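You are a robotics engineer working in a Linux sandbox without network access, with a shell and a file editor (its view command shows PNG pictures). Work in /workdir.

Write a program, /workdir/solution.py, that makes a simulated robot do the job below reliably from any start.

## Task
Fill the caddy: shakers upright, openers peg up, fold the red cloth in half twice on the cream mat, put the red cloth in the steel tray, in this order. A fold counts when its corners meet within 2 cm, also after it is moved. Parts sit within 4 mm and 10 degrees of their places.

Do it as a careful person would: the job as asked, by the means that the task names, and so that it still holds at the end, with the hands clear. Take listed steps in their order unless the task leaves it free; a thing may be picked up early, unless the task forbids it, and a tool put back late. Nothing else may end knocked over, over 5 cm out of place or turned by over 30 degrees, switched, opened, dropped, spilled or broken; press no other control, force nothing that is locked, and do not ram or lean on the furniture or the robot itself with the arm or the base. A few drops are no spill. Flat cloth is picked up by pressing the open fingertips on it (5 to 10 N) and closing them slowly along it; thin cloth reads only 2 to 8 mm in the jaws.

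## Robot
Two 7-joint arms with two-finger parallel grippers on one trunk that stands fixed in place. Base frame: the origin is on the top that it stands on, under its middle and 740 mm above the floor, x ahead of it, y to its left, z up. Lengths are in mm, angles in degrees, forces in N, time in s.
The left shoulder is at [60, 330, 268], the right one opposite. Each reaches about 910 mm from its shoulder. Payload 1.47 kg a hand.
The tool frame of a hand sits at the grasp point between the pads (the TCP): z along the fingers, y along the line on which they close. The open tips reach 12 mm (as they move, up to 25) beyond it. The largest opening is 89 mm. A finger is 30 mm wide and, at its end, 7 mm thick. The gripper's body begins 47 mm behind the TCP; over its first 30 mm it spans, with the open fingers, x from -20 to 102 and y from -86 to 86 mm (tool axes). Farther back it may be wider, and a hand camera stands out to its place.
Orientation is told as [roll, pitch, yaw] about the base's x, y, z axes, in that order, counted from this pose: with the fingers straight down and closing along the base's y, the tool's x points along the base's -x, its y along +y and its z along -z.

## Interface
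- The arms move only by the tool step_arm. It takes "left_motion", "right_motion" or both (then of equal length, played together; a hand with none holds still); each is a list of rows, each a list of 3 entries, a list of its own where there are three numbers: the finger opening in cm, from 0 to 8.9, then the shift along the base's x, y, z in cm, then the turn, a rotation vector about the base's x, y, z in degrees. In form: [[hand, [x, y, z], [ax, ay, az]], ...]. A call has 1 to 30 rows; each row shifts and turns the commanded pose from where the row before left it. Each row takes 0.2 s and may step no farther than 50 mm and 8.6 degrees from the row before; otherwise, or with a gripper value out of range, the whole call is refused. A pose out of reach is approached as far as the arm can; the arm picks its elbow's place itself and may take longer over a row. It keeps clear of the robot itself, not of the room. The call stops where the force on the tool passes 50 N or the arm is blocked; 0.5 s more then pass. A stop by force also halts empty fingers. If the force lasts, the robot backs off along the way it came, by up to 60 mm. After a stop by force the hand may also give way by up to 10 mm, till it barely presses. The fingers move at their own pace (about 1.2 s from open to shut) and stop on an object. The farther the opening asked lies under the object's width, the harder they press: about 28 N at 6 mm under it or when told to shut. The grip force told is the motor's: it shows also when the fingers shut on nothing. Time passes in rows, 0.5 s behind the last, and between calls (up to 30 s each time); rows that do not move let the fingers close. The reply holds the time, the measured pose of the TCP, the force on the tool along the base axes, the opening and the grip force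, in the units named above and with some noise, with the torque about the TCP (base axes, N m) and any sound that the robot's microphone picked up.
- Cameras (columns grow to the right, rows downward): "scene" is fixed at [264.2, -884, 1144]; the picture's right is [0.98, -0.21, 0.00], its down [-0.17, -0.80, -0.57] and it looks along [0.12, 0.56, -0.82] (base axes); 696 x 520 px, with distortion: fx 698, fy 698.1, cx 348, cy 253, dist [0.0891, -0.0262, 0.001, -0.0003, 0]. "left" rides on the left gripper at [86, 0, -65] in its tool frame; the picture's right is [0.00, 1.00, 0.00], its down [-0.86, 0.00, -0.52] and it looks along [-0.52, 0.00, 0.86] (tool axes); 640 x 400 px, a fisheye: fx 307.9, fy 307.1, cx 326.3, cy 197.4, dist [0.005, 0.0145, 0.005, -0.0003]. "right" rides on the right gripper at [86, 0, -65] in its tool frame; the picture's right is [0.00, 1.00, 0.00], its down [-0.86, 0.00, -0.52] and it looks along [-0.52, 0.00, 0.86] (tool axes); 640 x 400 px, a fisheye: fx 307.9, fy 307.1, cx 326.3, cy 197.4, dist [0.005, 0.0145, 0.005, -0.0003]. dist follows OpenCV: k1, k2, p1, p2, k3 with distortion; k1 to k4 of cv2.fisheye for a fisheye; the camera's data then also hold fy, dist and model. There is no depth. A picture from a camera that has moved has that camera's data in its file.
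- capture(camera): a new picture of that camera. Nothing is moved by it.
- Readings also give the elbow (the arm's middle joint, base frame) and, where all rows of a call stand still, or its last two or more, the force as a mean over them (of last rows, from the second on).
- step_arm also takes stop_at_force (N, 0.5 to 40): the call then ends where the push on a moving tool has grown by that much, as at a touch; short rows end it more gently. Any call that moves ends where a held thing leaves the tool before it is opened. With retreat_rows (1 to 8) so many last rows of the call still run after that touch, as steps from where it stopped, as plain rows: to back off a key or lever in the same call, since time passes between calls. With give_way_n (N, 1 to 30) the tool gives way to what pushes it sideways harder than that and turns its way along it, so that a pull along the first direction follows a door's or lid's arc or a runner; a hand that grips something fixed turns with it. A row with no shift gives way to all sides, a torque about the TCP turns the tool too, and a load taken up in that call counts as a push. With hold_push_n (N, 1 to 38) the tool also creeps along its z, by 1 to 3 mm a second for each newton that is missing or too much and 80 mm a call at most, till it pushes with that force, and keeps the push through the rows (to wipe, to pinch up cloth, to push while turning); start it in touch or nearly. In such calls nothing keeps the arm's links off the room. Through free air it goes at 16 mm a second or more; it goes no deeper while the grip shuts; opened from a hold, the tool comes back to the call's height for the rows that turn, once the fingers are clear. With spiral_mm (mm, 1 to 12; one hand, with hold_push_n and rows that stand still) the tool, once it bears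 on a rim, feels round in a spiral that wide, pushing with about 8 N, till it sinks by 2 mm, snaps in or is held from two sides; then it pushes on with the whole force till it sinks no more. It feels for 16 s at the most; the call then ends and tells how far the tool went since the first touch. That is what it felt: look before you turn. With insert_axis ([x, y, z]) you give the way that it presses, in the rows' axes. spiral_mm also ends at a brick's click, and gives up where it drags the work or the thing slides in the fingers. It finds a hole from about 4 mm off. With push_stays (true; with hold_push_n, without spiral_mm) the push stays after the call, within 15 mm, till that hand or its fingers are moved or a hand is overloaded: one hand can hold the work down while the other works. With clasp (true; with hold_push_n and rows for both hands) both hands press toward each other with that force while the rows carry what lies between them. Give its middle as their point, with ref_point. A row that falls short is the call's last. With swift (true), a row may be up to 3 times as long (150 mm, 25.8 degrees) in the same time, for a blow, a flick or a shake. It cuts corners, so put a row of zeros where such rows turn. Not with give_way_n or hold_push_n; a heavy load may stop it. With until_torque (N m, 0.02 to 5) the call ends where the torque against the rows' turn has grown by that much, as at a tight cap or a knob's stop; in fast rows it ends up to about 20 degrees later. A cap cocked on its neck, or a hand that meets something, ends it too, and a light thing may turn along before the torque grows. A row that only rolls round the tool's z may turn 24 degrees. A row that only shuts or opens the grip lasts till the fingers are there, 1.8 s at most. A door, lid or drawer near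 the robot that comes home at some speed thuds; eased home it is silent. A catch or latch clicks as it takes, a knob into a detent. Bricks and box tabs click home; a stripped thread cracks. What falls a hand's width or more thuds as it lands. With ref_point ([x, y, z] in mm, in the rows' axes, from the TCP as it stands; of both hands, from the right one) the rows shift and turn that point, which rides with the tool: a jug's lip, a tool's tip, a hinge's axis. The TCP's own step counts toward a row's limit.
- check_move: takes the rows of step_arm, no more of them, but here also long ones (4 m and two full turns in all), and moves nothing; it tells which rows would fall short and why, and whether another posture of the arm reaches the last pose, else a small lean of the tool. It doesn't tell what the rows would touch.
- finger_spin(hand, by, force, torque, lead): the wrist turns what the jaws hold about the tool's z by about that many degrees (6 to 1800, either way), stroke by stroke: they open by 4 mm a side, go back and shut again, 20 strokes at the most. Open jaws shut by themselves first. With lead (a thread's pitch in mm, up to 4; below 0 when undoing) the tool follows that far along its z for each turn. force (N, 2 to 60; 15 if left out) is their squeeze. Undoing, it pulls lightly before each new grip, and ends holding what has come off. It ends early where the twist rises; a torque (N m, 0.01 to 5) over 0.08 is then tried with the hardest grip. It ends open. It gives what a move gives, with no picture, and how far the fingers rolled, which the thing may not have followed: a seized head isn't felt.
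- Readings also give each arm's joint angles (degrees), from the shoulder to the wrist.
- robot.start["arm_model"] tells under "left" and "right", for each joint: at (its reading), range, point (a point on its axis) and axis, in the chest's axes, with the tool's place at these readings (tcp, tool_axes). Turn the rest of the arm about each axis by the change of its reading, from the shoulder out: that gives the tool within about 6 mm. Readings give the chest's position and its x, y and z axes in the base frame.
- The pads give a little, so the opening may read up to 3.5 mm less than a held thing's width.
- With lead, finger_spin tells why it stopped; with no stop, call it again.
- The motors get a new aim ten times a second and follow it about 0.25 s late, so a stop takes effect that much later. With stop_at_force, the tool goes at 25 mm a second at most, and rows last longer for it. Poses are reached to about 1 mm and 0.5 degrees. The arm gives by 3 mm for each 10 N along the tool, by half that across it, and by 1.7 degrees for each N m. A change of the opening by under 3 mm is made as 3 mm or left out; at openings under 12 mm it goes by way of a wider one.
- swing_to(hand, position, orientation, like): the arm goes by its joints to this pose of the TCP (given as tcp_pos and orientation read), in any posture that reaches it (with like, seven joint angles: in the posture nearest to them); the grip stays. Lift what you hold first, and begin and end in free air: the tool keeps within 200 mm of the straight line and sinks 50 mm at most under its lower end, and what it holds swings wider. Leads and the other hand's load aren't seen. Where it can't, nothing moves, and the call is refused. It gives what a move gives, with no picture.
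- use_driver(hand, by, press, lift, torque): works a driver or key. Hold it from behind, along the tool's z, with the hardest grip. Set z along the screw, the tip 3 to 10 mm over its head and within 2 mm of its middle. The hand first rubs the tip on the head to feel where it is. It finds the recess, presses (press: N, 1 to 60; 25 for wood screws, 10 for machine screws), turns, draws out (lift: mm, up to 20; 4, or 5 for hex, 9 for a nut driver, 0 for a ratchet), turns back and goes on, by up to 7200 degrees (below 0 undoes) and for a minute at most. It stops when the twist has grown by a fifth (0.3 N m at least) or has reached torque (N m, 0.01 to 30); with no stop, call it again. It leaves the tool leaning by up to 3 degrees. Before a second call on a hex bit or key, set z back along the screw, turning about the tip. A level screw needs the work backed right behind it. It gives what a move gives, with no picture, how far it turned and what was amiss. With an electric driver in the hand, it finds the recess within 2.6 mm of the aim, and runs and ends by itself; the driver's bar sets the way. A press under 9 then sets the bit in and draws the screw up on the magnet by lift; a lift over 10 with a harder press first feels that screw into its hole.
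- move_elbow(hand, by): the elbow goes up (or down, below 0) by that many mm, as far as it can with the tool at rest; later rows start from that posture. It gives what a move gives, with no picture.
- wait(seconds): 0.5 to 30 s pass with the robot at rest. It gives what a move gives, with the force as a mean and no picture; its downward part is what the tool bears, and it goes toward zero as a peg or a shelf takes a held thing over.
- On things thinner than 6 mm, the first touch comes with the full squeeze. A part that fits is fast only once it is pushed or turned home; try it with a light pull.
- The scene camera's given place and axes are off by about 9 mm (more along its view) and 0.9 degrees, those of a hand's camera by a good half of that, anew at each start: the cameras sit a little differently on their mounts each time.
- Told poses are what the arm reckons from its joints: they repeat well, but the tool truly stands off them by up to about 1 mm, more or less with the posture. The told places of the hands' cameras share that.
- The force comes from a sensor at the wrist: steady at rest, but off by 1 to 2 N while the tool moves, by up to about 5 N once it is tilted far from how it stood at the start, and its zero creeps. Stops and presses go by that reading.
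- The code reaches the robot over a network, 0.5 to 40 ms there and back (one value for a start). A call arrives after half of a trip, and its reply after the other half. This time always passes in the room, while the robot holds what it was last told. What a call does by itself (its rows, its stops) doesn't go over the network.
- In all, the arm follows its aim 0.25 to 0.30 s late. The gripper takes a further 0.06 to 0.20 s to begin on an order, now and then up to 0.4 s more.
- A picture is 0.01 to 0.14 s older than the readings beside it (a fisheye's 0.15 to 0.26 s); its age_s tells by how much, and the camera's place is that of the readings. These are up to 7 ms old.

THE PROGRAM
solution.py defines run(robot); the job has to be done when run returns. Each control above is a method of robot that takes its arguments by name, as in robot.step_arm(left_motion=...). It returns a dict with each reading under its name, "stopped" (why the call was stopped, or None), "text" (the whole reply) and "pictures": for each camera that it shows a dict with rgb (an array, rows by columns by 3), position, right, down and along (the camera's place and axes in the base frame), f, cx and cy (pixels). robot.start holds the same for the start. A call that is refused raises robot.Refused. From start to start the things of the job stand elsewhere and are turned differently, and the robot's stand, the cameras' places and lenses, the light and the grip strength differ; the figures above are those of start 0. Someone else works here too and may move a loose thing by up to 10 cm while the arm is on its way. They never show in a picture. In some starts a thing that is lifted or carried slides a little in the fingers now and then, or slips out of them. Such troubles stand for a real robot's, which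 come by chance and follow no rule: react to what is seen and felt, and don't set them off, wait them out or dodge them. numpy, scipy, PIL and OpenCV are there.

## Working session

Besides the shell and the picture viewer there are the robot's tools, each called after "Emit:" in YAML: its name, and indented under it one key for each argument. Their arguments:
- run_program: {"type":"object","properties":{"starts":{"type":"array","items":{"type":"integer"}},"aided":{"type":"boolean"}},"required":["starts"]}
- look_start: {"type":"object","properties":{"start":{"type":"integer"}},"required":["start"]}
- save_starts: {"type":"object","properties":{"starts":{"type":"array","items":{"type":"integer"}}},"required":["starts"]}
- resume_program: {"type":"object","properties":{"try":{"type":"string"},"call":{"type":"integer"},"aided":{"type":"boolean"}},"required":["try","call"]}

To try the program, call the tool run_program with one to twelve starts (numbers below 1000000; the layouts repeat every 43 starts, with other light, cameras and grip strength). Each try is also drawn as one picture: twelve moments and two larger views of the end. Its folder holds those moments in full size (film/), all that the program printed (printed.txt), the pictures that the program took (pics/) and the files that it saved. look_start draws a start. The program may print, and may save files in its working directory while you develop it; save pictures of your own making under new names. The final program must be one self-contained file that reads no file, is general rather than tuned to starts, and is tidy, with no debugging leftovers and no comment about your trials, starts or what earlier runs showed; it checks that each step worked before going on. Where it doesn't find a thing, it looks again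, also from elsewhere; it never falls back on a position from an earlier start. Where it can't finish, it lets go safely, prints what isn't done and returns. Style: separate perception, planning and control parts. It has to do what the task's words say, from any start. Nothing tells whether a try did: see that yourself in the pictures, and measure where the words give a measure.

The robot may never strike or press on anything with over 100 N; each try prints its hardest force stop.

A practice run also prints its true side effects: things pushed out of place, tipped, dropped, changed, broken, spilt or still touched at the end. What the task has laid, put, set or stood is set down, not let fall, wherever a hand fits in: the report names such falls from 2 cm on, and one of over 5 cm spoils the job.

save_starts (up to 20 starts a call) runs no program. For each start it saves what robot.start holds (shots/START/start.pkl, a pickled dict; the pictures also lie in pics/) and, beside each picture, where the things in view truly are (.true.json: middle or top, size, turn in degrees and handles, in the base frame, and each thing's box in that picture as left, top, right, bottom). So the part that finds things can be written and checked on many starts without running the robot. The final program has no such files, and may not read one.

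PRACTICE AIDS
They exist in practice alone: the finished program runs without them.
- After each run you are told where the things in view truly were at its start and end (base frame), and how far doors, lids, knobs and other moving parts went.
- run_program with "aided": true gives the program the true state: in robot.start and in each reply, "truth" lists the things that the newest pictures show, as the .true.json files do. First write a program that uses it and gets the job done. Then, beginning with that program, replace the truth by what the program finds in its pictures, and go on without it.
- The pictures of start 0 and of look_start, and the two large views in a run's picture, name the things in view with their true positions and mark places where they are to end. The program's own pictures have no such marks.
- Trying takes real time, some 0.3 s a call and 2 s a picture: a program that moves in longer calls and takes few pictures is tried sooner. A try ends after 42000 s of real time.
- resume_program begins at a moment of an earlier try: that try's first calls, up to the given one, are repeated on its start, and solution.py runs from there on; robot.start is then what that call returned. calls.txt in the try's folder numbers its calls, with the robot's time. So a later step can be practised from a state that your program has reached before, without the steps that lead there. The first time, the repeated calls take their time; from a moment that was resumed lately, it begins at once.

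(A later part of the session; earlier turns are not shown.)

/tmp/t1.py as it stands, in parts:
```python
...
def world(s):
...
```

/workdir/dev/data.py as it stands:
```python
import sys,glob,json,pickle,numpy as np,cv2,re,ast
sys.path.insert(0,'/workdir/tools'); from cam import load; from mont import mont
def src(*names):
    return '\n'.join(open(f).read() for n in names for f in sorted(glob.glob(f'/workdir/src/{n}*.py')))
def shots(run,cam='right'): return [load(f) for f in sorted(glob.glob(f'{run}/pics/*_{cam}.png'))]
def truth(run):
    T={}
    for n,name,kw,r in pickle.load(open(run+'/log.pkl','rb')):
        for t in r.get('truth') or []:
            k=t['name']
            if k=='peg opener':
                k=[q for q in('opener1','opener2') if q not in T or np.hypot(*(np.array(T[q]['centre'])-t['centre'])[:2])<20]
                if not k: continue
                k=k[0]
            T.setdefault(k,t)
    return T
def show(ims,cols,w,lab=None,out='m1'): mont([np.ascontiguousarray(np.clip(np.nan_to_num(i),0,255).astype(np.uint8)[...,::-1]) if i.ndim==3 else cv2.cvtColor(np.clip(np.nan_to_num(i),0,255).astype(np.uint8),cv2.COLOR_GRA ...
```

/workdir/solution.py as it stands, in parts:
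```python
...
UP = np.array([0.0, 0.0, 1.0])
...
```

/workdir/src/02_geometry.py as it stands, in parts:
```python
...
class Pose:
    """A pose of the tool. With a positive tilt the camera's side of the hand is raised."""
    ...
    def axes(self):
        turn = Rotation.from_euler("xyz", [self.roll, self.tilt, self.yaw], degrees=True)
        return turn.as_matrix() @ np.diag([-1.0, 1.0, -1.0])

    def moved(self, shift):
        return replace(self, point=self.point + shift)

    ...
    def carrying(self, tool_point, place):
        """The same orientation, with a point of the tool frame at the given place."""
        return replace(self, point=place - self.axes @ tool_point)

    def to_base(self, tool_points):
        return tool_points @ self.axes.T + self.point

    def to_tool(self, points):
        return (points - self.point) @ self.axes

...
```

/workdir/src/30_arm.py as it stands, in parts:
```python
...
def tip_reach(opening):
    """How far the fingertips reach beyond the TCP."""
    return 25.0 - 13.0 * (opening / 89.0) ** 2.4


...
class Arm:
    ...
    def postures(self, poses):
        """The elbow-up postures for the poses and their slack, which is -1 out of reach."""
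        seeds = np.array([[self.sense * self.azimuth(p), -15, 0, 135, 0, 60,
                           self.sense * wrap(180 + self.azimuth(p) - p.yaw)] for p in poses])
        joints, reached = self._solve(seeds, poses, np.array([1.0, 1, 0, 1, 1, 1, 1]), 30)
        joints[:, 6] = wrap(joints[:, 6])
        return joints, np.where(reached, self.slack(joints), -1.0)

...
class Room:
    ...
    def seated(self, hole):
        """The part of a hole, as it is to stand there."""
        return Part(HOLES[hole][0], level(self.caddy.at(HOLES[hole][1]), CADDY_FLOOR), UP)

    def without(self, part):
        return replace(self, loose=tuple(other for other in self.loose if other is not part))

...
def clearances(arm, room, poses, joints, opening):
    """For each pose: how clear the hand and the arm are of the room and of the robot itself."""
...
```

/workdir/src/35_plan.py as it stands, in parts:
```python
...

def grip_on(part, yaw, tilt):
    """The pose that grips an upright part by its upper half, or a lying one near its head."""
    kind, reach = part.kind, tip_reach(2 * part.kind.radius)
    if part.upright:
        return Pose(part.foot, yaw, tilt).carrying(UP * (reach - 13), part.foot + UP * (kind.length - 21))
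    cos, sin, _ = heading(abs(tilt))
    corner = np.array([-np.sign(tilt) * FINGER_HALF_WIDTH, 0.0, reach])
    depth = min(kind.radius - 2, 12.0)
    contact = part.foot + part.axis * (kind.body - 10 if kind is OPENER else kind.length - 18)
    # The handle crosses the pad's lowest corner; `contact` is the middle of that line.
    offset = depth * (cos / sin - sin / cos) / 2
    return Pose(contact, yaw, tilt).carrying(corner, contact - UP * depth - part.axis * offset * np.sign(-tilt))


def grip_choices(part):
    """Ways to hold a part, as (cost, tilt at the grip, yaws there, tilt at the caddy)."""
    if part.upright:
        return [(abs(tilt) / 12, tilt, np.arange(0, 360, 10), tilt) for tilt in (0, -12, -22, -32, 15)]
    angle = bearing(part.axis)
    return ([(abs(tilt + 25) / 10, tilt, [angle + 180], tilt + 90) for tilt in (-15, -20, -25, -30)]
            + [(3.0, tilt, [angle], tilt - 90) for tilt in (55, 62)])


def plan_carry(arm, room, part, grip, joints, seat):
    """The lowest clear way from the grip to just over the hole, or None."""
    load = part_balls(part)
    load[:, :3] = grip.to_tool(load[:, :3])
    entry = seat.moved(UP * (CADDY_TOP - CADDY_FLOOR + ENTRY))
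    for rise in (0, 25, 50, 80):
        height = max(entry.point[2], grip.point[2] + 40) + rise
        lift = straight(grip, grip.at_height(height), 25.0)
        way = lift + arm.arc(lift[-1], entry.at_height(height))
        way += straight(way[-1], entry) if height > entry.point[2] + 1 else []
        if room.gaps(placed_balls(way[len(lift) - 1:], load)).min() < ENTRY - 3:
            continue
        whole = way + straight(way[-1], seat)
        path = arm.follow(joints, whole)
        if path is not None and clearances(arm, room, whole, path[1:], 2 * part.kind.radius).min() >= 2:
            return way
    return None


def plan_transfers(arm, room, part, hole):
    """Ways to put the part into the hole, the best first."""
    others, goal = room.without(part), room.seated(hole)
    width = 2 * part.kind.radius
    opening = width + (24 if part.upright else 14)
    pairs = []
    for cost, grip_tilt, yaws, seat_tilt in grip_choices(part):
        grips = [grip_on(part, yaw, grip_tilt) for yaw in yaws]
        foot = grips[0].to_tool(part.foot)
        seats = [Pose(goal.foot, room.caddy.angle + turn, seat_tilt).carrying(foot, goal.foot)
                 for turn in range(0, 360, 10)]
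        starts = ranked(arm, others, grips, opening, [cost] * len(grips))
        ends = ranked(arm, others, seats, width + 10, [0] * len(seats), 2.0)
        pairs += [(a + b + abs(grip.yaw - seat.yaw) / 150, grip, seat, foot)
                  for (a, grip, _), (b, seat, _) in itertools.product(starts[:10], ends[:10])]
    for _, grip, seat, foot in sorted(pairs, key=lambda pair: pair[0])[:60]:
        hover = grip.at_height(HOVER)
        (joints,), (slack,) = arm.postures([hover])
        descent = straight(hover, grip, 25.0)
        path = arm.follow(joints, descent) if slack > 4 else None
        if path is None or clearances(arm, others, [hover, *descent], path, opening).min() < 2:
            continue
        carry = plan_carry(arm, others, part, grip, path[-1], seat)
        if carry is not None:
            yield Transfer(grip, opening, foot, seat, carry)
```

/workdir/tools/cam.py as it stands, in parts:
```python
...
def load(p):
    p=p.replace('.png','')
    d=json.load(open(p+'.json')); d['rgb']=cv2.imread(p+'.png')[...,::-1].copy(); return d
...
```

```bash
cd /workdir; cat exp/lib.py exp/e4.py; cat tools/mont.py tools/clog.py tools/mkvar.py; ls runs | tail -30
```

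```text
import numpy as np, pickle, time
from scipy.spatial.transform import Rotation as Rot
R0=np.diag([-1.,1.,-1.])
def ori2R(o): return Rot.from_euler('xyz',o,degrees=True).as_matrix()@R0
def R2ori(R): return Rot.from_matrix(R@R0).as_euler('xyz',degrees=True)
def down(yaw,tilt=0.,roll=0.):
    # tilt>0: camera side up
    return Rot.from_euler('z',yaw,degrees=True).as_matrix()@Rot.from_euler('y',tilt,degrees=True).as_matrix()@Rot.from_euler('x',roll,degrees=True).as_matrix()@R0
class Bot:
    def __init__(s,robot):
        s.r=robot; s.last=robot.start; s.grip={h:min(89.,robot.start[h+'_width']) for h in('left','right')}; s.log=[]; s.truth={}
        s.note(robot.start,'start')
    def note(s,rep,tag):
        s.last=rep
        for t in (rep.get('truth') or {}).get('things',[]) if isinstance(rep.get('truth'),dict) else (rep.get('truth') or []):
            s.truth.setdefault(t['name'],[])
        s.log.append((tag,{k:v for k,v in rep.items() if k!='pictures'}))
        return rep
    def pos(s,h): return np.array(s.last[h+'_tcp_pos'],float)
    def R(s,h): return ori2R(s.last[h+'_orientation'])
    def show(s,tag,hs=('left','right')):
        r=s.last
        print(f"[{r['time']:.1f}] {tag} stopped={r['stopped']}",' | '.join(f"{h[0]} p{r[h+'_tcp_pos']} o{r[h+'_orientation']} F{r[h+'_wrist_force']} w{r[h+'_width']} g{r[h+'_finger_force']}" for h in hs))
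    def rows(s,h,way,n):
        p,R,g=s.pos(h),s.R(h),s.grip[h]; out=[]
        for (p1,R1,g1),k in zip(way,n):
            p1=p if p1 is None else np.array(p1,float); R1=R if R1 is None else R1; g1=g if g1 is None else g1
            rv=Rot.from_matrix(R1@R.T).as_rotvec(degrees=True)/k; d=(p1-p)/k/10
            for i in range(k): out.append([float(g+(g1-g)*(i+1)/k)/10,d.tolist(),rv.tolist()])
            p,R,g=p1,R1,g1
        s.grip[h]=g
        return out
    def path(s,ways,step=40.,rot=8.,n=None,tag='',**kw):
        if n is None:
            m=len(next(iter(ways.values()))); n=[1]*m
            for h,way in ways.items():
                p,R=s.pos(h),s.R(h)
                for i,(p1,R1,g1) in enumerate(way):
                    p1=p if p1 is None else np.array(p1,float); R1=R if R1 is None else R1
                    n[i]=max(n[i],int(np.ceil(np.linalg.norm(p1-p)/step)),int(np.ceil(np.degrees(Rot.from_matrix(R1@R.T).magnitude())/rot))); p,R=p1,R1
        rows={h:s.rows(h,w,n) for h,w in ways.items()}
        N=sum(n)
        for i in range(0,N,30):
            t=time.time()
            rep=s.note(s.r.step_arm(**{h+'_motion':r[i:i+30] for h,r in rows.items()},**kw),tag)
            s.show(tag+f' ({time.time()-t:.1f}s real)',list(ways))
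            if rep['stopped']: break
        return rep
    def go(s,h,p=None,R=None,g=None,**kw):
        if isinstance(kw.get('n'),int): kw['n']=[kw['n']]
        return s.path({h:[(p,R,g)]},**kw)
    def cap(s,c):
        rep=s.r.capture(camera=c); s.log.append(('cap',{k:v for k,v in rep.items() if k!='pictures'})); s.caprep=rep
        return rep['pictures'][c]
    def save(s): pickle.dump(s.log,open('log.pkl','wb'))
def cloth(b):
    t=[t for t in b.caprep.get('truth',[]) if t['name']=='red cloth']
    print('   TRUTH',t and {k:v for k,v in t[0].items() if k not in('name','box')}); return t[0] if t else None
def roll(b,hs):
    n=max(int(np.ceil(abs(a)/23)) for a in hs.values())
    rep=b.note(b.r.step_arm(**{h+'_motion':[[b.grip[h]/10,[0,0,0],[0,0,a/n]]]*n for h,a in hs.items()}),'roll'); b.show('roll')
def both(b,l,r,**kw): return b.path({'left':l,'right':r},**kw)
def face(b,yaws):
    d={}
    for h,y in yaws.items():
        j7=b.last[h+'_joint angles'][6]; sg=1 if h=='left' else -1
        a=(y-b.last[h+'_orientation'][2])%360
        d[h]=min((a,a-360),key=lambda a:abs(j7+sg*a))
    roll(b,d)
UP=np.array([0,0,1.])
def pinch(b,P,RR,w,F,z0=70):
    b.path({h:[([*P[h][:2],z0],RR[h],w),([*P[h][:2],35],RR[h],w)] for h in P},step=49)
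    b.path({h:[(None,None,None),(None,None,13)] for h in P},n=[4,1],hold_push_n=F,tag='gather')
    b.path({h:[(None,None,0),(None,None,0)] for h in P},n=[1,1],tag='shut')
def liftlay(b,RR,h,d,end,rl,look=False):
    P={k:b.pos(k) for k in RR}; d=np.array([*d,0.]); ax=np.cross(UP,d)
    def pose(k,s,z,a):
        Q=Rot.from_rotvec(ax*a,degrees=True).as_matrix()@RR[k]
        tip=np.array([*P[k][:2],0])+d*s+UP*z
        return (tip-Q[:,2]*25,Q,0)
    s0=end-h-35
    if look:
        b.path({k:[pose(k,0,45,0)] for k in RR},n=[3],tag='lift0'); b.cap('right'); cloth(b)
        b.path({k:[pose(k,s0,h+15,0)] for k in RR},n=[7],tag='lift')
    else: b.path({k:[pose(k,0,40,0),pose(k,s0,h+15,0)] for k in RR},n=[2,7],tag='lift')
    if b.last['stopped']: b.cap('scene'); raise SystemExit
    if look: b.cap('right'); cloth(b)
    b.path({k:[pose(k,s0+35,h-15,0),pose(k,end-20,22,rl),pose(k,end,14,rl)] for k in RR},n=[3,8,2],tag='lay')
    b.path({k:[(None,None,25),(b.pos(k)+d*25+UP*20,None,25),(b.pos(k)+d*25+UP*130,RR[k],40)] for k in RR},n=[1,2,4],tag='release')
    for k in RR: b.cap(k)
    return cloth(b)
def run(robot):
    b=Bot(robot); v=VAR[tuple(robot.start['left_tcp_pos'])]; print(v)
    T={t['name']:t for t in robot.start['truth']}
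    nl,nr,fr,fl=np.array(T['red cloth']['own_corners']); cy=(nl+nr+fr+fl)[1]/4
    face(b,{'left':270,'right':90})
    both(b,[([400,200,200],None,48)],[([400,-150,200],None,48)],step=49)
    RR={'left':down(270),'right':down(90)}
    pinch(b,{'left':(nl+fl)/2+[0,-24,0],'right':(nr+fr)/2+[0,22,0]},RR,48,7)
    t=liftlay(b,RR,191,(1,0),100,15)
    k=np.array(t['corners']); o=np.array(t['own_corners']); my=o[:,1].mean(); x0=max(o[:2,0].mean(),o[2:,0].mean()); x1=np.sort(k[:,0])[2:].mean()
    both(b,[([x1-18,my+100,150],None,v['w2'])],[([x0+15,my-100,150],None,v['w2'])],step=49)
    face(b,{'left':180,'right':0})
    RR={'left':down(180),'right':down(0)}
    P={'left':[x1-18,my],'right':[x0+15,my]}
    pinch(b,P,RR,v['w2'],v['F'])
    b.cap('right'); cloth(b)
    if not 4<b.last['right_width']<11:
        b.path({'right':[(b.pos('right')+UP*6,None,0),(None,None,v['w2'])]},n=[1,1],tag='reopen')
        b.cap('right'); cloth(b)
        pinch(b,{'right':P['right']},RR,v['w2'],v['F'],40)
        b.cap('right'); cloth(b)
    t=liftlay(b,RR,141,(0,-1),70,10,True)
    k=np.array(t['corners']); y0=np.sort(k[:,1])[:2].mean(); xm=k[:,0].mean()
    both(b,[([400,250,200],None,40)],[([xm,y0,150],None,60)],step=49)
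    RR={'right':down(0)}
    pinch(b,{'right':[xm,y0+22]},RR,60,8,80)
    b.cap('right'); cloth(b)
    tx,ty=T['tray']['top'][:2]; p=b.pos('right')
    if v['mode']=='drag':
        z=25+v['z']; way=[]
        p0=p[:2]; p3=np.array([tx,ty-70]); p1=p0+[60,-30]; p2=p3+[0,200]
        for u in np.linspace(0,1,17)[1:]:
            q=(1-u)**3*p0+3*u*(1-u)**2*p1+3*u*u*(1-u)*p2+u**3*p3
            way.append(([*q,min(z,35+u*8*30) if u<.99 else 45],down(40*np.sin(np.pi*u)),0))
        b.path({'right':way[:9]},n=[1]*9,tag='drag'); b.cap('scene'); b.cap('right'); cloth(b)
        b.path({'right':way[9:]},n=[1]*7,tag='drag'); b.cap('right'); cloth(b)
    else:
        b.path({'right':[(p+UP*40,None,0),([p[0],p[1],200],None,0),([tx,ty+100,200],None,0),(None,None,0)]},n=[2,5,10,2],tag='carry'); b.cap('scene'); b.cap('right'); cloth(b)
        b.path({'right':[([tx,ty+75,170],None,0),([tx,ty-50,48],None,0),([tx,ty-70,42],None,0)]},n=[2,8,2],tag='lay'); b.cap('right'); cloth(b)
    p=b.pos('right')
    b.path({'right':[(None,None,25),(p+[0,-12,25],None,25),(p+[0,40,170],None,60)]},n=[1,2,4],tag='release')
    b.cap('right'); b.cap('scene'); cloth(b)
    b.save()
import sys,cv2,numpy as np
def mont(ims,cols,w,out,labels=None):
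    r=[]
    for i,im in enumerate(ims):
        h=int(im.shape[0]*w/im.shape[1]); im=cv2.resize(im,(w,h),interpolation=cv2.INTER_AREA if w<im.shape[1] else cv2.INTER_CUBIC)
        if labels: cv2.putText(im,str(labels[i]),(4,16),0,0.5,(0,255,255),1)
        r.append(im)
    H=max(i.shape[0] for i in r)
    r=[np.pad(i,((0,H-i.shape[0]),(0,0),(0,0))) for i in r]
    while len(r)%cols: r.append(np.zeros_like(r[0]))
    cv2.imwrite(out,np.vstack([np.hstack(r[i:i+cols]) for i in range(0,len(r),cols)]))
if __name__=='__main__':
    out,cols,w=sys.argv[1],int(sys.argv[2]),int(sys.argv[3]); f=sys.argv[4:]
    mont([cv2.imread(x) for x in f],cols,w,out,['/'.join(x.split('/')[-3:]).replace('/pics','').replace('.png','')[-34:] for x in f])
import sys,re,ast,numpy as np,itertools
for f in sys.argv[1:]:
    o=[];tag=''
    for l in open(f):
        if l.startswith('{'): print(l.strip())
        m=re.match(r'\[(.*?)\] (\w+) .*stopped=(.*?) [lr] p',l)
        if m:
            tag=m[2]; w='/'.join(re.findall(r' w([\d.]+)',l)); g='/'.join(x.split('.')[0] for x in re.findall(r' g([\d.]+)',l))
            if tag in('shut','lift0','lift','carry'): o.append(f'{tag}[{w} g{g}]')
            if tag=='gather': o.append(f'@{float(m[1]):.0f}')
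            if m[3]!='None': o.append('STOP '+m[3][:90])
        if 'TRUTH' in l and '{' in l:
            c=np.array(ast.literal_eval(l.split('TRUTH')[1].strip())['own_corners']); d=lambda i,j:(c[i]-c[j])[:2].astype(int).tolist()
            mx=max(np.linalg.norm(a-b) for a,b in itertools.combinations(c,2))
            if tag=='release': o.append(f'REL {d(0,3)}{d(1,2)}'+(f'{d(0,1)}{d(3,2)} max{mx:.0f}' if mx<200 else '')+'\n  ')
            elif tag in('shut','reopen','lift0'): o.append(f'T{c[0,1]-c[1,1]:.0f} B{c[3,1]-c[2,1]:.0f}' if mx>150 else f'max{mx:.0f}')
            else: o.append(f'{tag}:max{mx:.0f}')
        if 'Error' in l or 'Refused' in l: o.append(l.strip())
    print('  ',' '.join(o))
import pickle,sys
def keys(starts):
    return {s:tuple(pickle.load(open(f'/workdir/shots/{s}/start.pkl','rb'))['left_tcp_pos']) for s in starts}
007_start33
007_start8
008_start3
008_start33
008_start42
008_start8
009_start0
009_start1
009_start11
009_start15
009_start16
009_start3
009_start30
009_start31
009_start32
009_start33
009_start42
009_start8
010_start43
010_start47
010_start49
010_start57
010_start59
010_start61
010_start62
010_start64
010_start65
010_start66
010_start75
010_start79
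```

View /workdir/start0/pics/000_scene.png

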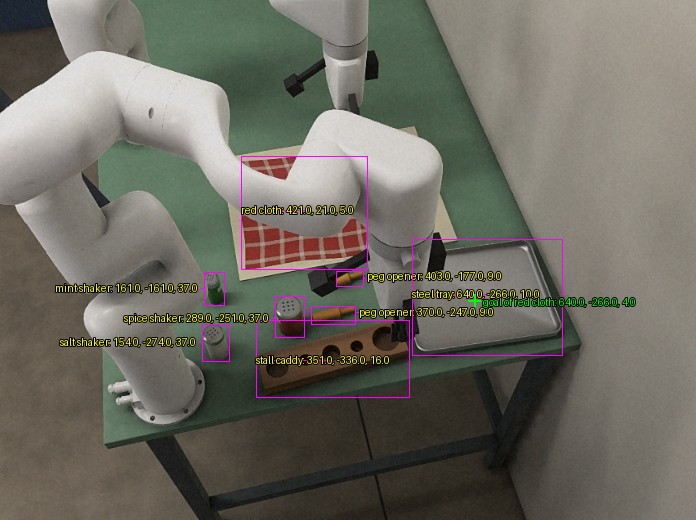

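```bash
cd /workdir; python3 - <<'E'
import re
s=open('src/35_plan.py').read()
old=s[s.index('def grip_on'):s.index('def grip_choices')]
new='''def grip_on(part, yaw, tilt):
    """The pose that grips an upright part by its upper half, or a lying one near its head."""
    kind, reach = part.kind, tip_reach(2 * part.kind.radius)
    if part.upright:
        return Pose(part.foot, yaw, tilt).carrying(UP * (reach - 13), part.foot + UP * (kind.length - 21))
    # The fingers' lowest corner ends under the part's axis, and the corner nearest to its foot
    # far enough from the foot to stay above the caddy.
    pose = Pose(part.foot, yaw, tilt)
    corners = np.array([[x, 0.0, reach] for x in (-FINGER_HALF_WIDTH, FINGER_HALF_WIDTH)]) @ pose.axes.T
    along = CADDY_TOP - CADDY_FLOOR + 1.0 - (corners @ part.axis).min()
    return pose.moved(part.axis * along - UP * (min(kind.radius - 2, 12.0) + corners[:, 2].min()))


'''
open('src/35_plan.py','w').write(s.replace(old,new))
E
cat > /tmp/t2.py <<'E'
import sys; sys.argv=sys.argv
exec(open('/tmp/t1.py').read().split("if __name__")[0])
s=int(sys.argv[1])
d=pickle.load(open(f'/workdir/shots/{s}/start.pkl','rb')); arm=Arm(d,'right'); room=world(s)
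room=replace(room,loose=tuple(p for p in room.loose if p.kind is OPENER),filled=frozenset({0,2,4}))
print(room.caddy)
for part in room.loose:
  print(part.foot,part.axis)
  for hole in (1,3):
    others, goal = room.without(part), room.seated(hole)
    for cost, grip_tilt, yaws, seat_tilt in grip_choices(part):
        grips = [grip_on(part, yaw, grip_tilt) for yaw in yaws]
        foot = grips[0].to_tool(part.foot)
        seats = [Pose(goal.foot, room.caddy.angle + turn, seat_tilt).carrying(foot, goal.foot) for turn in range(0, 360, 10)]
        j,sl=arm.postures(grips); print(hole,grip_tilt,'grip',grips[0].point.round(),sl.round(),clearances(arm,others,grips,j,34).round())
        j,sl=arm.postures(seats); c=clearances(arm,others,seats,j,30); print('    ',[(t*10,int(a),int(b)) for t,(a,b) in enumerate(zip(sl,c)) if a>0 and b>-8])
E
python3 /tmp/t2.py 0
```

```text
Placed(middle=array([ 351., -336.,   32.]), angle=4.0)
[ 329.05618908 -249.14577421   10.        ] [0.99862953 0.05233596 0.        ]
1 -15 grip [ 377. -247.   30.] [36.] [14.]
     [(60, 5, -4), (70, 5, 2), (80, 4, 2), (90, 3, 2), (100, 1, 2), (250, 1, 0), (260, 3, 2), (270, 4, 2), (280, 5, 2), (290, 5, 2), (300, 4, -4)]
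1 -20 grip [ 379. -247.   30.] [41.] [14.]
     [(60, 6, -4), (70, 6, 1), (80, 6, 2), (90, 5, 2), (100, 3, 2), (110, 1, 0), (240, 2, -5), (250, 4, 0), (260, 5, 2), (270, 6, 2), (280, 6, 2), (290, 6, 1), (300, 5, -4)]
1 -25 grip [ 380. -246.   31.] [46.] [14.]
     [(60, 7, -4), (70, 7, 1), (80, 7, 2), (90, 7, 2), (100, 6, 2), (110, 4, 0), (120, 3, -5), (240, 5, -5), (250, 6, 0), (260, 7, 2), (270, 7, 2), (280, 7, 2), (290, 7, 1), (300, 6, -4)]
1 -30 grip [ 381. -246.   31.] [51.] [13.]
     [(60, 8, -4), (70, 9, 1), (80, 9, 2), (90, 9, 2), (100, 9, 2), (110, 8, 0), (120, 8, -5), (240, 8, -5), (250, 9, 0), (260, 9, 2), (270, 9, 2), (280, 9, 2), (290, 8, 1), (300, 7, -4)]
1 55 grip [ 385. -246.   28.] [-1.] [4.]
     [(60, 7, -4), (70, 12, -1), (80, 17, 2), (90, 21, 3), (100, 25, 3), (110, 29, -1), (120, 32, -4), (240, 28, -4), (250, 24, -1), (260, 20, 3), (270, 15, 3), (280, 11, 2), (290, 6, -1), (300, 1, -4)]
1 62 grip [ 385. -246.   27.] [-1.] [-5.]
     [(60, 5, -5), (70, 9, -1), (80, 13, 1), (90, 17, 2), (100, 21, 1), (110, 24, -1), (120, 27, -4), (240, 23, -4), (250, 20, -1), (260, 16, 1), (270, 12, 2), (280, 8, 1), (290, 4, -1), (300, 0, -5)]
3 -15 grip [ 377. -247.   30.] [36.] [14.]
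     [(60, 12, -7), (70, 12, -1), (80, 11, -4), (90, 10, -5), (100, 7, -5), (110, 5, 2), (120, 1, -4), (240, 4, -4), (250, 7, 2), (260, 9, 2), (270, 11, 2), (280, 12, 2), (290, 12, -1), (300, 11, -7)]
3 -20 grip [ 379. -247.   30.] [41.] [14.]
     [(60, 12, -7), (70, 13, -1), (80, 12, 2), (90, 11, 2), (100, 10, 2), (110, 7, 1), (120, 5, -4), (240, 7, -4), (250, 9, 1), (260, 11, 2), (270, 12, 2), (280, 13, 2), (290, 12, -1), (300, 11, -7)]
3 -25 grip [ 380. -246.   31.] [46.] [14.]
     [(60, 13, -7), (70, 14, -1), (80, 14, 2), (90, 13, 2), (100, 12, 2), (110, 10, 1), (120, 8, -4), (240, 10, -4), (250, 12, 1), (260, 13, 2), (270, 14, 2), (280, 14, 2), (290, 13, -1), (300, 12, -7)]
3 -30 grip [ 381. -246.   31.] [51.] [13.]
     [(70, 15, -2), (80, 16, 2), (90, 16, 2), (100, 15, 2), (110, 14, 1), (120, 12, -4), (240, 14, -4), (250, 15, 1), (260, 15, 2), (270, 16, 2), (280, 15, 2), (290, 14, -2)]
3 55 grip [ 385. -246.   28.] [-1.] [4.]
     [(60, 22, -4), (70, 27, -1), (80, 32, 3), (90, 36, 3), (100, 41, 0), (110, 45, -3), (120, 50, -6), (180, 61, -2), (240, 46, -6), (250, 42, -3), (260, 37, 0), (270, 32, 3), (280, 27, 3), (290, 23, -1), (300, 19, -4)]
3 62 grip [ 385. -246.   27.] [-1.] [-5.]
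     [(60, 21, -4), (70, 25, -1), (80, 29, 1), (90, 33, 2), (100, 37, 0), (110, 41, -3), (120, 44, -7), (170, 54, -7), (180, 54, 0), (190, 53, -7), (240, 41, -7), (250, 38, -3), (260, 34, 0), (270, 30, 2), (280, 26, 1), (290, 22, -1), (300, 18, -4)]
[ 362.39900918 -182.70609714   10.        ] [0.99026807 0.1391731  0.        ]
1 -15 grip [ 410. -176.   30.] [47.] [14.]
     [(60, 5, -4), (70, 5, 2), (80, 4, 2), (90, 3, 2), (100, 1, 2), (250, 1, 0), (260, 3, 2), (270, 4, 2), (280, 5, 2), (290, 5, 2), (300, 4, -4)]
1 -20 grip [ 411. -176.   30.] [52.] [14.]
     [(60, 6, -4), (70, 6, 1), (80, 6, 2), (90, 5, 2), (100, 3, 2), (110, 1, 0), (240, 2, -5), (250, 4, 0), (260, 5, 2), (270, 6, 2), (280, 6, 2), (290, 6, 1), (300, 5, -4)]
1 -25 grip [ 413. -176.   31.] [58.] [14.]
     [(60, 7, -4), (70, 7, 1), (80, 7, 2), (90, 7, 2), (100, 6, 2), (110, 4, 0), (120, 3, -5), (240, 5, -5), (250, 6, 0), (260, 7, 2), (270, 7, 2), (280, 7, 2), (290, 7, 1), (300, 6, -4)]
1 -30 grip [ 414. -175.   31.] [63.] [7.]
     [(60, 8, -4), (70, 9, 1), (80, 9, 2), (90, 9, 2), (100, 9, 2), (110, 8, 0), (120, 8, -5), (240, 8, -5), (250, 9, 0), (260, 9, 2), (270, 9, 2), (280, 9, 2), (290, 8, 1), (300, 7, -4)]
1 55 grip [ 418. -175.   28.] [2.] [12.]
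     [(60, 7, -4), (70, 12, -1), (80, 17, 2), (90, 21, 3), (100, 25, 3), (110, 29, -1), (120, 32, -4), (240, 28, -4), (250, 24, -1), (260, 20, 3), (270, 15, 3), (280, 11, 2), (290, 6, -1), (300, 1, -4)]
1 62 grip [ 418. -175.   27.] [2.] [-5.]
     [(60, 5, -5), (70, 9, -1), (80, 13, 1), (90, 17, 2), (100, 21, 1), (110, 24, -1), (120, 27, -4), (240, 23, -4), (250, 20, -1), (260, 16, 1), (270, 12, 2), (280, 8, 1), (290, 4, -1), (300, 0, -5)]
3 -15 grip [ 410. -176.   30.] [47.] [14.]
     [(60, 12, -7), (70, 12, -1), (80, 11, 2), (90, 10, 2), (100, 7, 2), (110, 5, 2), (120, 1, -4), (240, 4, -4), (250, 7, 2), (260, 9, 2), (270, 11, 2), (280, 12, 2), (290, 12, -1), (300, 11, -7)]
3 -20 grip [ 411. -176.   30.] [52.] [14.]
     [(60, 12, -7), (70, 13, -1), (80, 12, 2), (90, 11, 2), (100, 10, 2), (110, 7, 1), (120, 5, -4), (240, 7, -4), (250, 9, 1), (260, 11, 2), (270, 12, 2), (280, 13, 2), (290, 12, -1), (300, 11, -7)]
3 -25 grip [ 413. -176.   31.] [58.] [14.]
     [(60, 13, -7), (70, 14, -1), (80, 14, 2), (90, 13, 2), (100, 12, 2), (110, 10, 1), (120, 8, -4), (240, 10, -4), (250, 12, 1), (260, 13, 2), (270, 14, 2), (280, 14, 2), (290, 13, -1), (300, 12, -7)]
3 -30 grip [ 414. -175.   31.] [63.] [7.]
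     [(70, 15, -2), (80, 16, 2), (90, 16, 2), (100, 15, 2), (110, 14, 1), (120, 12, -4), (240, 14, -4), (250, 15, 1), (260, 15, 2), (270, 16, 2), (280, 15, 2), (290, 14, -2)]
3 55 grip [ 418. -175.   28.] [2.] [12.]
     [(60, 22, -4), (70, 27, -1), (80, 32, 3), (90, 36, 3), (100, 41, 0), (110, 45, -3), (120, 50, -6), (180, 61, -2), (240, 46, -6), (250, 42, -3), (260, 37, 0), (270, 32, 3), (280, 27, 3), (290, 23, -1), (300, 19, -4)]
3 62 grip [ 418. -175.   27.] [2.] [-5.]
     [(60, 21, -4), (70, 25, -1), (80, 29, 1), (90, 33, 2), (100, 37, 0), (110, 41, -3), (120, 44, -7), (170, 54, -7), (180, 54, 0), (190, 53, -7), (240, 41, -7), (250, 38, -3), (260, 34, 0), (270, 30, 2), (280, 26, 1), (290, 22, -1), (300, 18, -4)]
```

```bash
cd /workdir; cat >> /tmp/t2.py <<'E'
print(arm.limits.T, arm.points.round(), arm.zero)
for t in (80,90,270,280):
    part=room.loose[0]; g=grip_on(part,183,-25); foot=g.to_tool(part.foot); goal=room.seated(1)
    p=Pose(goal.foot, room.caddy.angle + t, 65).carrying(foot, goal.foot); print(t,arm.postures([p])[0].round(), p.to_base(WRIST).round())
E
python3 /tmp/t2.py 0 | tail -16; sed -i 's/ends = ranked(arm, others, seats, width + 10, \[0\] \* len(seats), 2.0)/ends = ranked(arm, others, seats, width + 10, [0] * len(seats), 1.0)/; s/2 \* part.kind.radius).min() >= 2:/2 * part.kind.radius).min() >= 1:/' src/35_plan.py; python3 /tmp/t1.py $(seq 0 42) | cut -d']' -f4-
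```

```text
3 55 grip [ 418. -175.   28.] [2.] [12.]
     [(60, 22, -4), (70, 27, -1), (80, 32, 3), (90, 36, 3), (100, 41, 0), (110, 45, -3), (120, 50, -6), (180, 61, -2), (240, 46, -6), (250, 42, -3), (260, 37, 0), (270, 32, 3), (280, 27, 3), (290, 23, -1), (300, 19, -4)]
3 62 grip [ 418. -175.   27.] [2.] [-5.]
     [(60, 21, -4), (70, 25, -1), (80, 29, 1), (90, 33, 2), (100, 37, 0), (110, 41, -3), (120, 44, -7), (170, 54, -7), (180, 54, 0), (190, 53, -7), (240, 41, -7), (250, 38, -3), (260, 34, 0), (270, 30, 2), (280, 26, 1), (290, 22, -1), (300, 18, -4)]
[[-175. -116. -175.   -3. -175.  -95. -175.]
 [ 175.  118.  175.  181.  175.  178.  175.]] [[  60. -330.  268.]
 [  60. -330.  268.]
 [  -0. -220.  533.]
 [  45. -240.  551.]
 [ 354. -400.  597.]
 [ 354. -400.  597.]
 [ 420. -438.  500.]] [-61.23 -25.26  34.67 116.23  14.09  85.13 149.59]
80 [[ 40.  18.   0. 144. -40.  78. 167.]] [327. -96. 161.]
90 [[ 44.  15.   0. 150. -46.  75. 168.]] [284. -96. 161.]
270 [[ -43.   19.    0.  143.   39.   79. -167.]] [ 318. -583.  161.]
280 [[ -39.   22.    0.  137.   34.   82. -167.]] [ 360. -577.  161.]
 open[t-25 y183>284 z175 n26] open[t-25 y188>284 z175 n26] 1.0
 open[t-25 y178>77 z120 n22] open[t-25 y177>77 z120 n22] 1.0
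 open[t-30 y153>76 z121 n20] open[t-25 y179>276 z145 n24] 0.9
 open[t-25 y188>283 z145 n24] open[t-25 y173>83 z120 n21] 1.0
 open[t-15 y224>303 z117 n20] open[t-25 y226>303 z145 n22] 1.3
 open[t-30 y184>260 z176 n23] open[t-25 y184>270 z145 n23] 1.0
 open[t-30 y199>257 z146 n21] open[t-25 y176>267 z175 n24] 1.0
 open[t-25 y222>306 z120 n21] open[t-25 y220>306 z120 n21] 0.9
 open[t-25 y155>80 z120 n20] open[t-25 y184>280 z145 n24] 0.9
 open[t-25 y215>305 z175 n24] open[t-25 y229>305 z120 n20] 0.9
 open[t-25 y230>311 z120 n21] open[t-25 y226>311 z145 n23] 0.9
 open[t-30 y186>269 z176 n24] open[t-25 y186>279 z175 n25] 0.9
 open[t-25 y219>297 z120 n20] open[t-25 y224>297 z120 n20] 0.9
 open[t-25 y225>305 z175 n24] open[t-25 y216>305 z120 n21] 1.0
 open[t-30 y182>276 z176 n25] open[t-25 y158>96 z120 n19] 1.2
 open[t-25 y204>278 z145 n22] open[t-25 y183>278 z120 n22] 0.9
 open[t-30 y152>85 z121 n20] open[t-25 y181>285 z145 n25] 0.9
 open[t-30 y158>85 z146 n22] open[t-25 y181>275 z175 n25] 0.9
 open[t-30 y157>79 z146 n22] open[t-25 y177>279 z120 n23] 0.9
 open[t-25 y231>115 z145 n26] open[t-25 y211>305 z175 n25] 2.9
 open[t-25 y229>307 z145 n22] open[NONE] 1.1
 open[t-30 y182>260 z176 n23] open[t-25 y183>270 z145 n23] 0.9
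 open[t-25 y178>269 z145 n23] open[t-25 y184>269 z145 n23] 0.9
 open[NONE] open[t-25 y225>315 z175 n24] 1.0
 open[t-25 y238>303 z120 n19] open[t-25 y221>303 z120 n21] 0.9
 open[t-25 y223>303 z120 n21] open[t-25 y221>303 z120 n21] 0.9
 open[t-15 y247>309 z172 n22] open[t-25 y225>309 z145 n23] 1.3
 open[t-25 y236>305 z120 n20] open[t-25 y224>305 z120 n21] 0.9
 open[t-25 y228>301 z120 n20] open[t-25 y226>301 z145 n22] 0.9
 open[t-25 y169>259 z175 n25] open[t-25 y178>269 z120 n21] 0.9
 open[t-25 y184>281 z145 n24] open[t-25 y179>81 z120 n22] 0.9
 open[t-25 y186>280 z175 n25] open[NONE] 1.0
 open[t-30 y170>88 z121 n21] open[t-25 y189>278 z145 n23] 0.9
 open[t-30 y163>93 z121 n20] open[t-25 y175>283 z145 n25] 1.0
 open[t55 y49>148 z150 n24] open[t55 y45>148 z180 n27] 1.3
 open[t-30 y181>96 z146 n23] open[t-25 y182>276 z120 n22] 1.0
 open[t-25 y217>305 z120 n21] open[t-25 y222>305 z120 n21] 1.0
 open[t-25 y171>80 z120 n21] open[t-25 y173>280 z145 n25] 1.0
 open[t-25 y189>280 z175 n24] open[t-25 y181>280 z120 n22] 1.0
 open[t-25 y179>266 z175 n25] open[t-25 y181>276 z145 n24] 1.0
 open[t-25 y215>304 z175 n24] open[t-25 y217>304 z175 n24] 1.0
 open[t-25 y178>256 z175 n23] open[t-25 y181>266 z120 n21] 1.0
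 open[t-25 y168>82 z120 n21] open[t-25 y179>82 z120 n22] 0.9
```

```bash
cd /workdir; for s in 20 23 31; do echo == $s; python3 /tmp/t2.py $s | grep -v '^\[\[\|^ \[\|^[0-9]* \[\[' | cut -c1-200 | grep -A1 -e '-25 grip' -e Placed -e '^\[' -e '55 grip' | grep -v '^--' | grep -v -e '-15 grip'; done
```

```text
== 20
Placed(middle=array([ 558., -348.,   32.]), angle=47.0)
[ 459.89594837 -273.52437932   10.        ] [0.9781476  0.20791169 0.        ]
1 -25 grip [ 510. -263.   31.] [76.] [-15.]
     [(60, 21, -4), (70, 18, 1), (80, 15, 2), (90, 11, 2), (100, 7, 2), (110, 2, 0), (180, 17, -3), (240, 25, -5), (250, 23, 0), (260, 22, 2), (270, 20, 2)]
1 55 grip [ 514. -262.   28.] [-3.] [-30.]
     [(0, 42, 0), (10, 46, -7), (60, 74, -4), (70, 80, -1), (80, 81, 2), (90, 78, 3), (100, 76, 3), (110, 75, -1), (120, 74, -4), (240, 47, -4), (250, 43, -1), (260, 40, 3), (270, 38, 3), (280, 38, 2)
3 -25 grip [ 510. -263.   31.] [76.] [-15.]
     [(60, 28, -7), (70, 26, -1), (80, 23, 2), (90, 19, 2), (100, 14, 2), (110, 9, 1), (120, 4, -4), (240, 32, -4), (250, 32, 1)]
3 55 grip [ 514. -262.   28.] [-3.] [-30.]
     [(60, 80, -4), (70, 76, -1), (80, 72, 3), (90, 68, 3), (100, 65, 0), (110, 62, -3), (120, 58, -6), (180, 69, -2), (240, 64, -6), (250, 59, -3), (260, 54, 0), (270, 51, 3), (280, 49, 3), (290, 48,
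[ 438.10157981 -231.94309279   10.        ] [0.65605903 0.75470958 0.        ]
1 -25 grip [ 472. -193.   31.] [67.] [14.]
     [(60, 21, -4), (70, 18, 1), (80, 15, 2), (90, 11, 2), (100, 7, 2), (110, 2, 0), (180, 17, -3), (240, 25, -5), (250, 23, 0), (260, 22, 2), (270, 20, 2)]
1 55 grip [ 475. -190.   28.] [10.] [13.]
     [(0, 42, 0), (10, 46, -7), (60, 74, -4), (70, 80, -1), (80, 81, 2), (90, 78, 3), (100, 76, 3), (110, 75, -1), (120, 74, -4), (240, 47, -4), (250, 43, -1), (260, 40, 3), (270, 38, 3), (280, 38, 2)
3 -25 grip [ 472. -193.   31.] [67.] [14.]
     [(60, 28, -7), (70, 26, -1), (80, 23, 2), (90, 19, 2), (100, 14, 2), (110, 9, 1), (120, 4, -4), (240, 32, -4), (250, 32, 1)]
3 55 grip [ 475. -190.   28.] [10.] [13.]
     [(60, 80, -4), (70, 76, -1), (80, 72, 3), (90, 68, 3), (100, 65, 0), (110, 62, -3), (120, 58, -6), (180, 69, -2), (240, 64, -6), (250, 59, -3), (260, 54, 0), (270, 51, 3), (280, 49, 3), (290, 48,
== 23
Placed(middle=array([ 326., -426.,   32.]), angle=-125.0)
[ 279.00862197 -294.99137803   10.        ] [0.70710678 0.70710678 0.        ]
1 -25 grip [ 315. -259.   31.] [31.] [14.]
     [(60, 9, -4), (70, 8, 1), (80, 5, 2), (90, 3, 2), (180, 11, -3), (240, 6, -5), (250, 4, 0), (260, 1, 2)]
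1 55 grip [ 318. -256.   28.] [3.] [14.]
     [(0, 39, 0), (10, 34, -7), (60, 12, -4), (70, 8, -1), (80, 6, 2), (90, 6, 3), (100, 10, 3), (240, 43, -4), (250, 46, -1), (260, 49, 3), (270, 51, 3), (280, 52, 2), (290, 53, -1), (300, 53, -4), (
3 -25 grip [ 315. -259.   31.] [31.] [14.]
     [(60, 5, -7), (70, 2, -1), (120, 1, -4), (240, 1, -4)]
3 55 grip [ 318. -256.   28.] [3.] [14.]
     [(60, 0, -4), (70, 0, -1), (80, 3, 3), (120, 0, -6), (180, 21, -2), (240, 43, -6), (250, 45, -3), (260, 47, 0), (270, 47, 3), (280, 47, 3), (290, 47, -1), (300, 46, -4)]
[ 364.56564514 -167.46893784   10.        ] [0.66913061 0.74314483 0.        ]
1 -25 grip [ 399. -130.   31.] [60.] [14.]
     [(60, 9, -4), (70, 8, 1), (80, 5, 2), (90, 3, 2), (180, 11, -3), (240, 6, -5), (250, 4, 0), (260, 1, 2)]
1 55 grip [ 402. -126.   28.] [3.] [12.]
     [(0, 39, 0), (10, 34, -7), (60, 12, -4), (70, 8, -1), (80, 6, 2), (90, 6, 3), (100, 10, 3), (240, 43, -4), (250, 46, -1), (260, 49, 3), (270, 51, 3), (280, 52, 2), (290, 53, -1), (300, 53, -4), (
3 -25 grip [ 399. -130.   31.] [60.] [14.]
     [(60, 5, -7), (70, 2, -1), (120, 1, -4), (240, 1, -4)]
3 55 grip [ 402. -126.   28.] [3.] [12.]
     [(60, 0, -4), (70, 0, -1), (80, 3, 3), (120, 0, -6), (180, 21, -2), (240, 43, -6), (250, 45, -3), (260, 47, 0), (270, 47, 3), (280, 47, 3), (290, 47, -1), (300, 46, -4)]
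== 31
Placed(middle=array([ 339., -325.,   32.]), angle=0.0)
[ 302.0062445  -258.28445134   10.        ] [ 0.9998477  -0.01745241  0.        ]
1 -25 grip [ 353. -259.   31.] [40.] [2.]
     [(60, 6, -4), (70, 6, 1), (80, 7, 2), (90, 6, 2), (100, 6, 2), (110, 5, 0), (120, 3, -5), (240, 3, -5), (250, 4, 0), (260, 6, 2), (270, 6, 2), (280, 7, 2), (290, 6, 1), (300, 6, -4)]
1 55 grip [ 358. -259.   28.] [-0.] [-6.]
     [(60, 1, -4), (70, 6, -1), (80, 11, 2), (90, 16, 3), (100, 20, 3), (110, 24, -1), (120, 27, -4), (240, 28, -4), (250, 25, -1), (260, 21, 3), (270, 17, 3), (280, 12, 2), (290, 8, -1), (300, 3, -4)
3 -25 grip [ 353. -259.   31.] [40.] [2.]
     [(60, 12, -7), (70, 13, -1), (80, 13, 2), (90, 13, 2), (100, 12, 2), (110, 11, 1), (120, 9, -4), (240, 8, -4), (250, 10, 1), (260, 12, 2), (270, 13, 2), (280, 13, 2), (290, 13, -1), (300, 12, -7)
3 55 grip [ 358. -259.   28.] [-0.] [-6.]
     [(60, 18, -4), (70, 22, -1), (80, 27, 3), (90, 32, 3), (100, 36, 0), (110, 41, -3), (120, 45, -6), (180, 58, -2), (240, 46, -6), (250, 42, -3), (260, 37, 0), (270, 33, 3), (280, 28, 3), (290, 23,
[ 345.22460229 -175.28566699   10.        ] [0.9945219  0.10452846 0.        ]
1 -25 grip [ 396. -170.   31.] [54.] [14.]
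     [(60, 6, -4), (70, 6, 1), (80, 7, 2), (90, 6, 2), (100, 6, 2), (110, 5, 0), (120, 3, -5), (240, 3, -5), (250, 4, 0), (260, 6, 2), (270, 6, 2), (280, 7, 2), (290, 6, 1), (300, 6, -4)]
1 55 grip [ 401. -169.   28.] [3.] [12.]
     [(60, 1, -4), (70, 6, -1), (80, 11, 2), (90, 16, 3), (100, 20, 3), (110, 24, -1), (120, 27, -4), (240, 28, -4), (250, 25, -1), (260, 21, 3), (270, 17, 3), (280, 12, 2), (290, 8, -1), (300, 3, -4)
3 -25 grip [ 396. -170.   31.] [54.] [14.]
     [(60, 12, -7), (70, 13, -1), (80, 13, 2), (90, 13, 2), (100, 12, 2), (110, 11, 1), (120, 9, -4), (240, 8, -4), (250, 10, 1), (260, 12, 2), (270, 13, 2), (280, 13, 2), (290, 13, -1), (300, 12, -7)
3 55 grip [ 401. -169.   28.] [3.] [12.]
     [(60, 18, -4), (70, 22, -1), (80, 27, 3), (90, 32, 3), (100, 36, 0), (110, 41, -3), (120, 45, -6), (180, 58, -2), (240, 46, -6), (250, 42, -3), (260, 37, 0), (270, 33, 3), (280, 28, 3), (290, 23,
```

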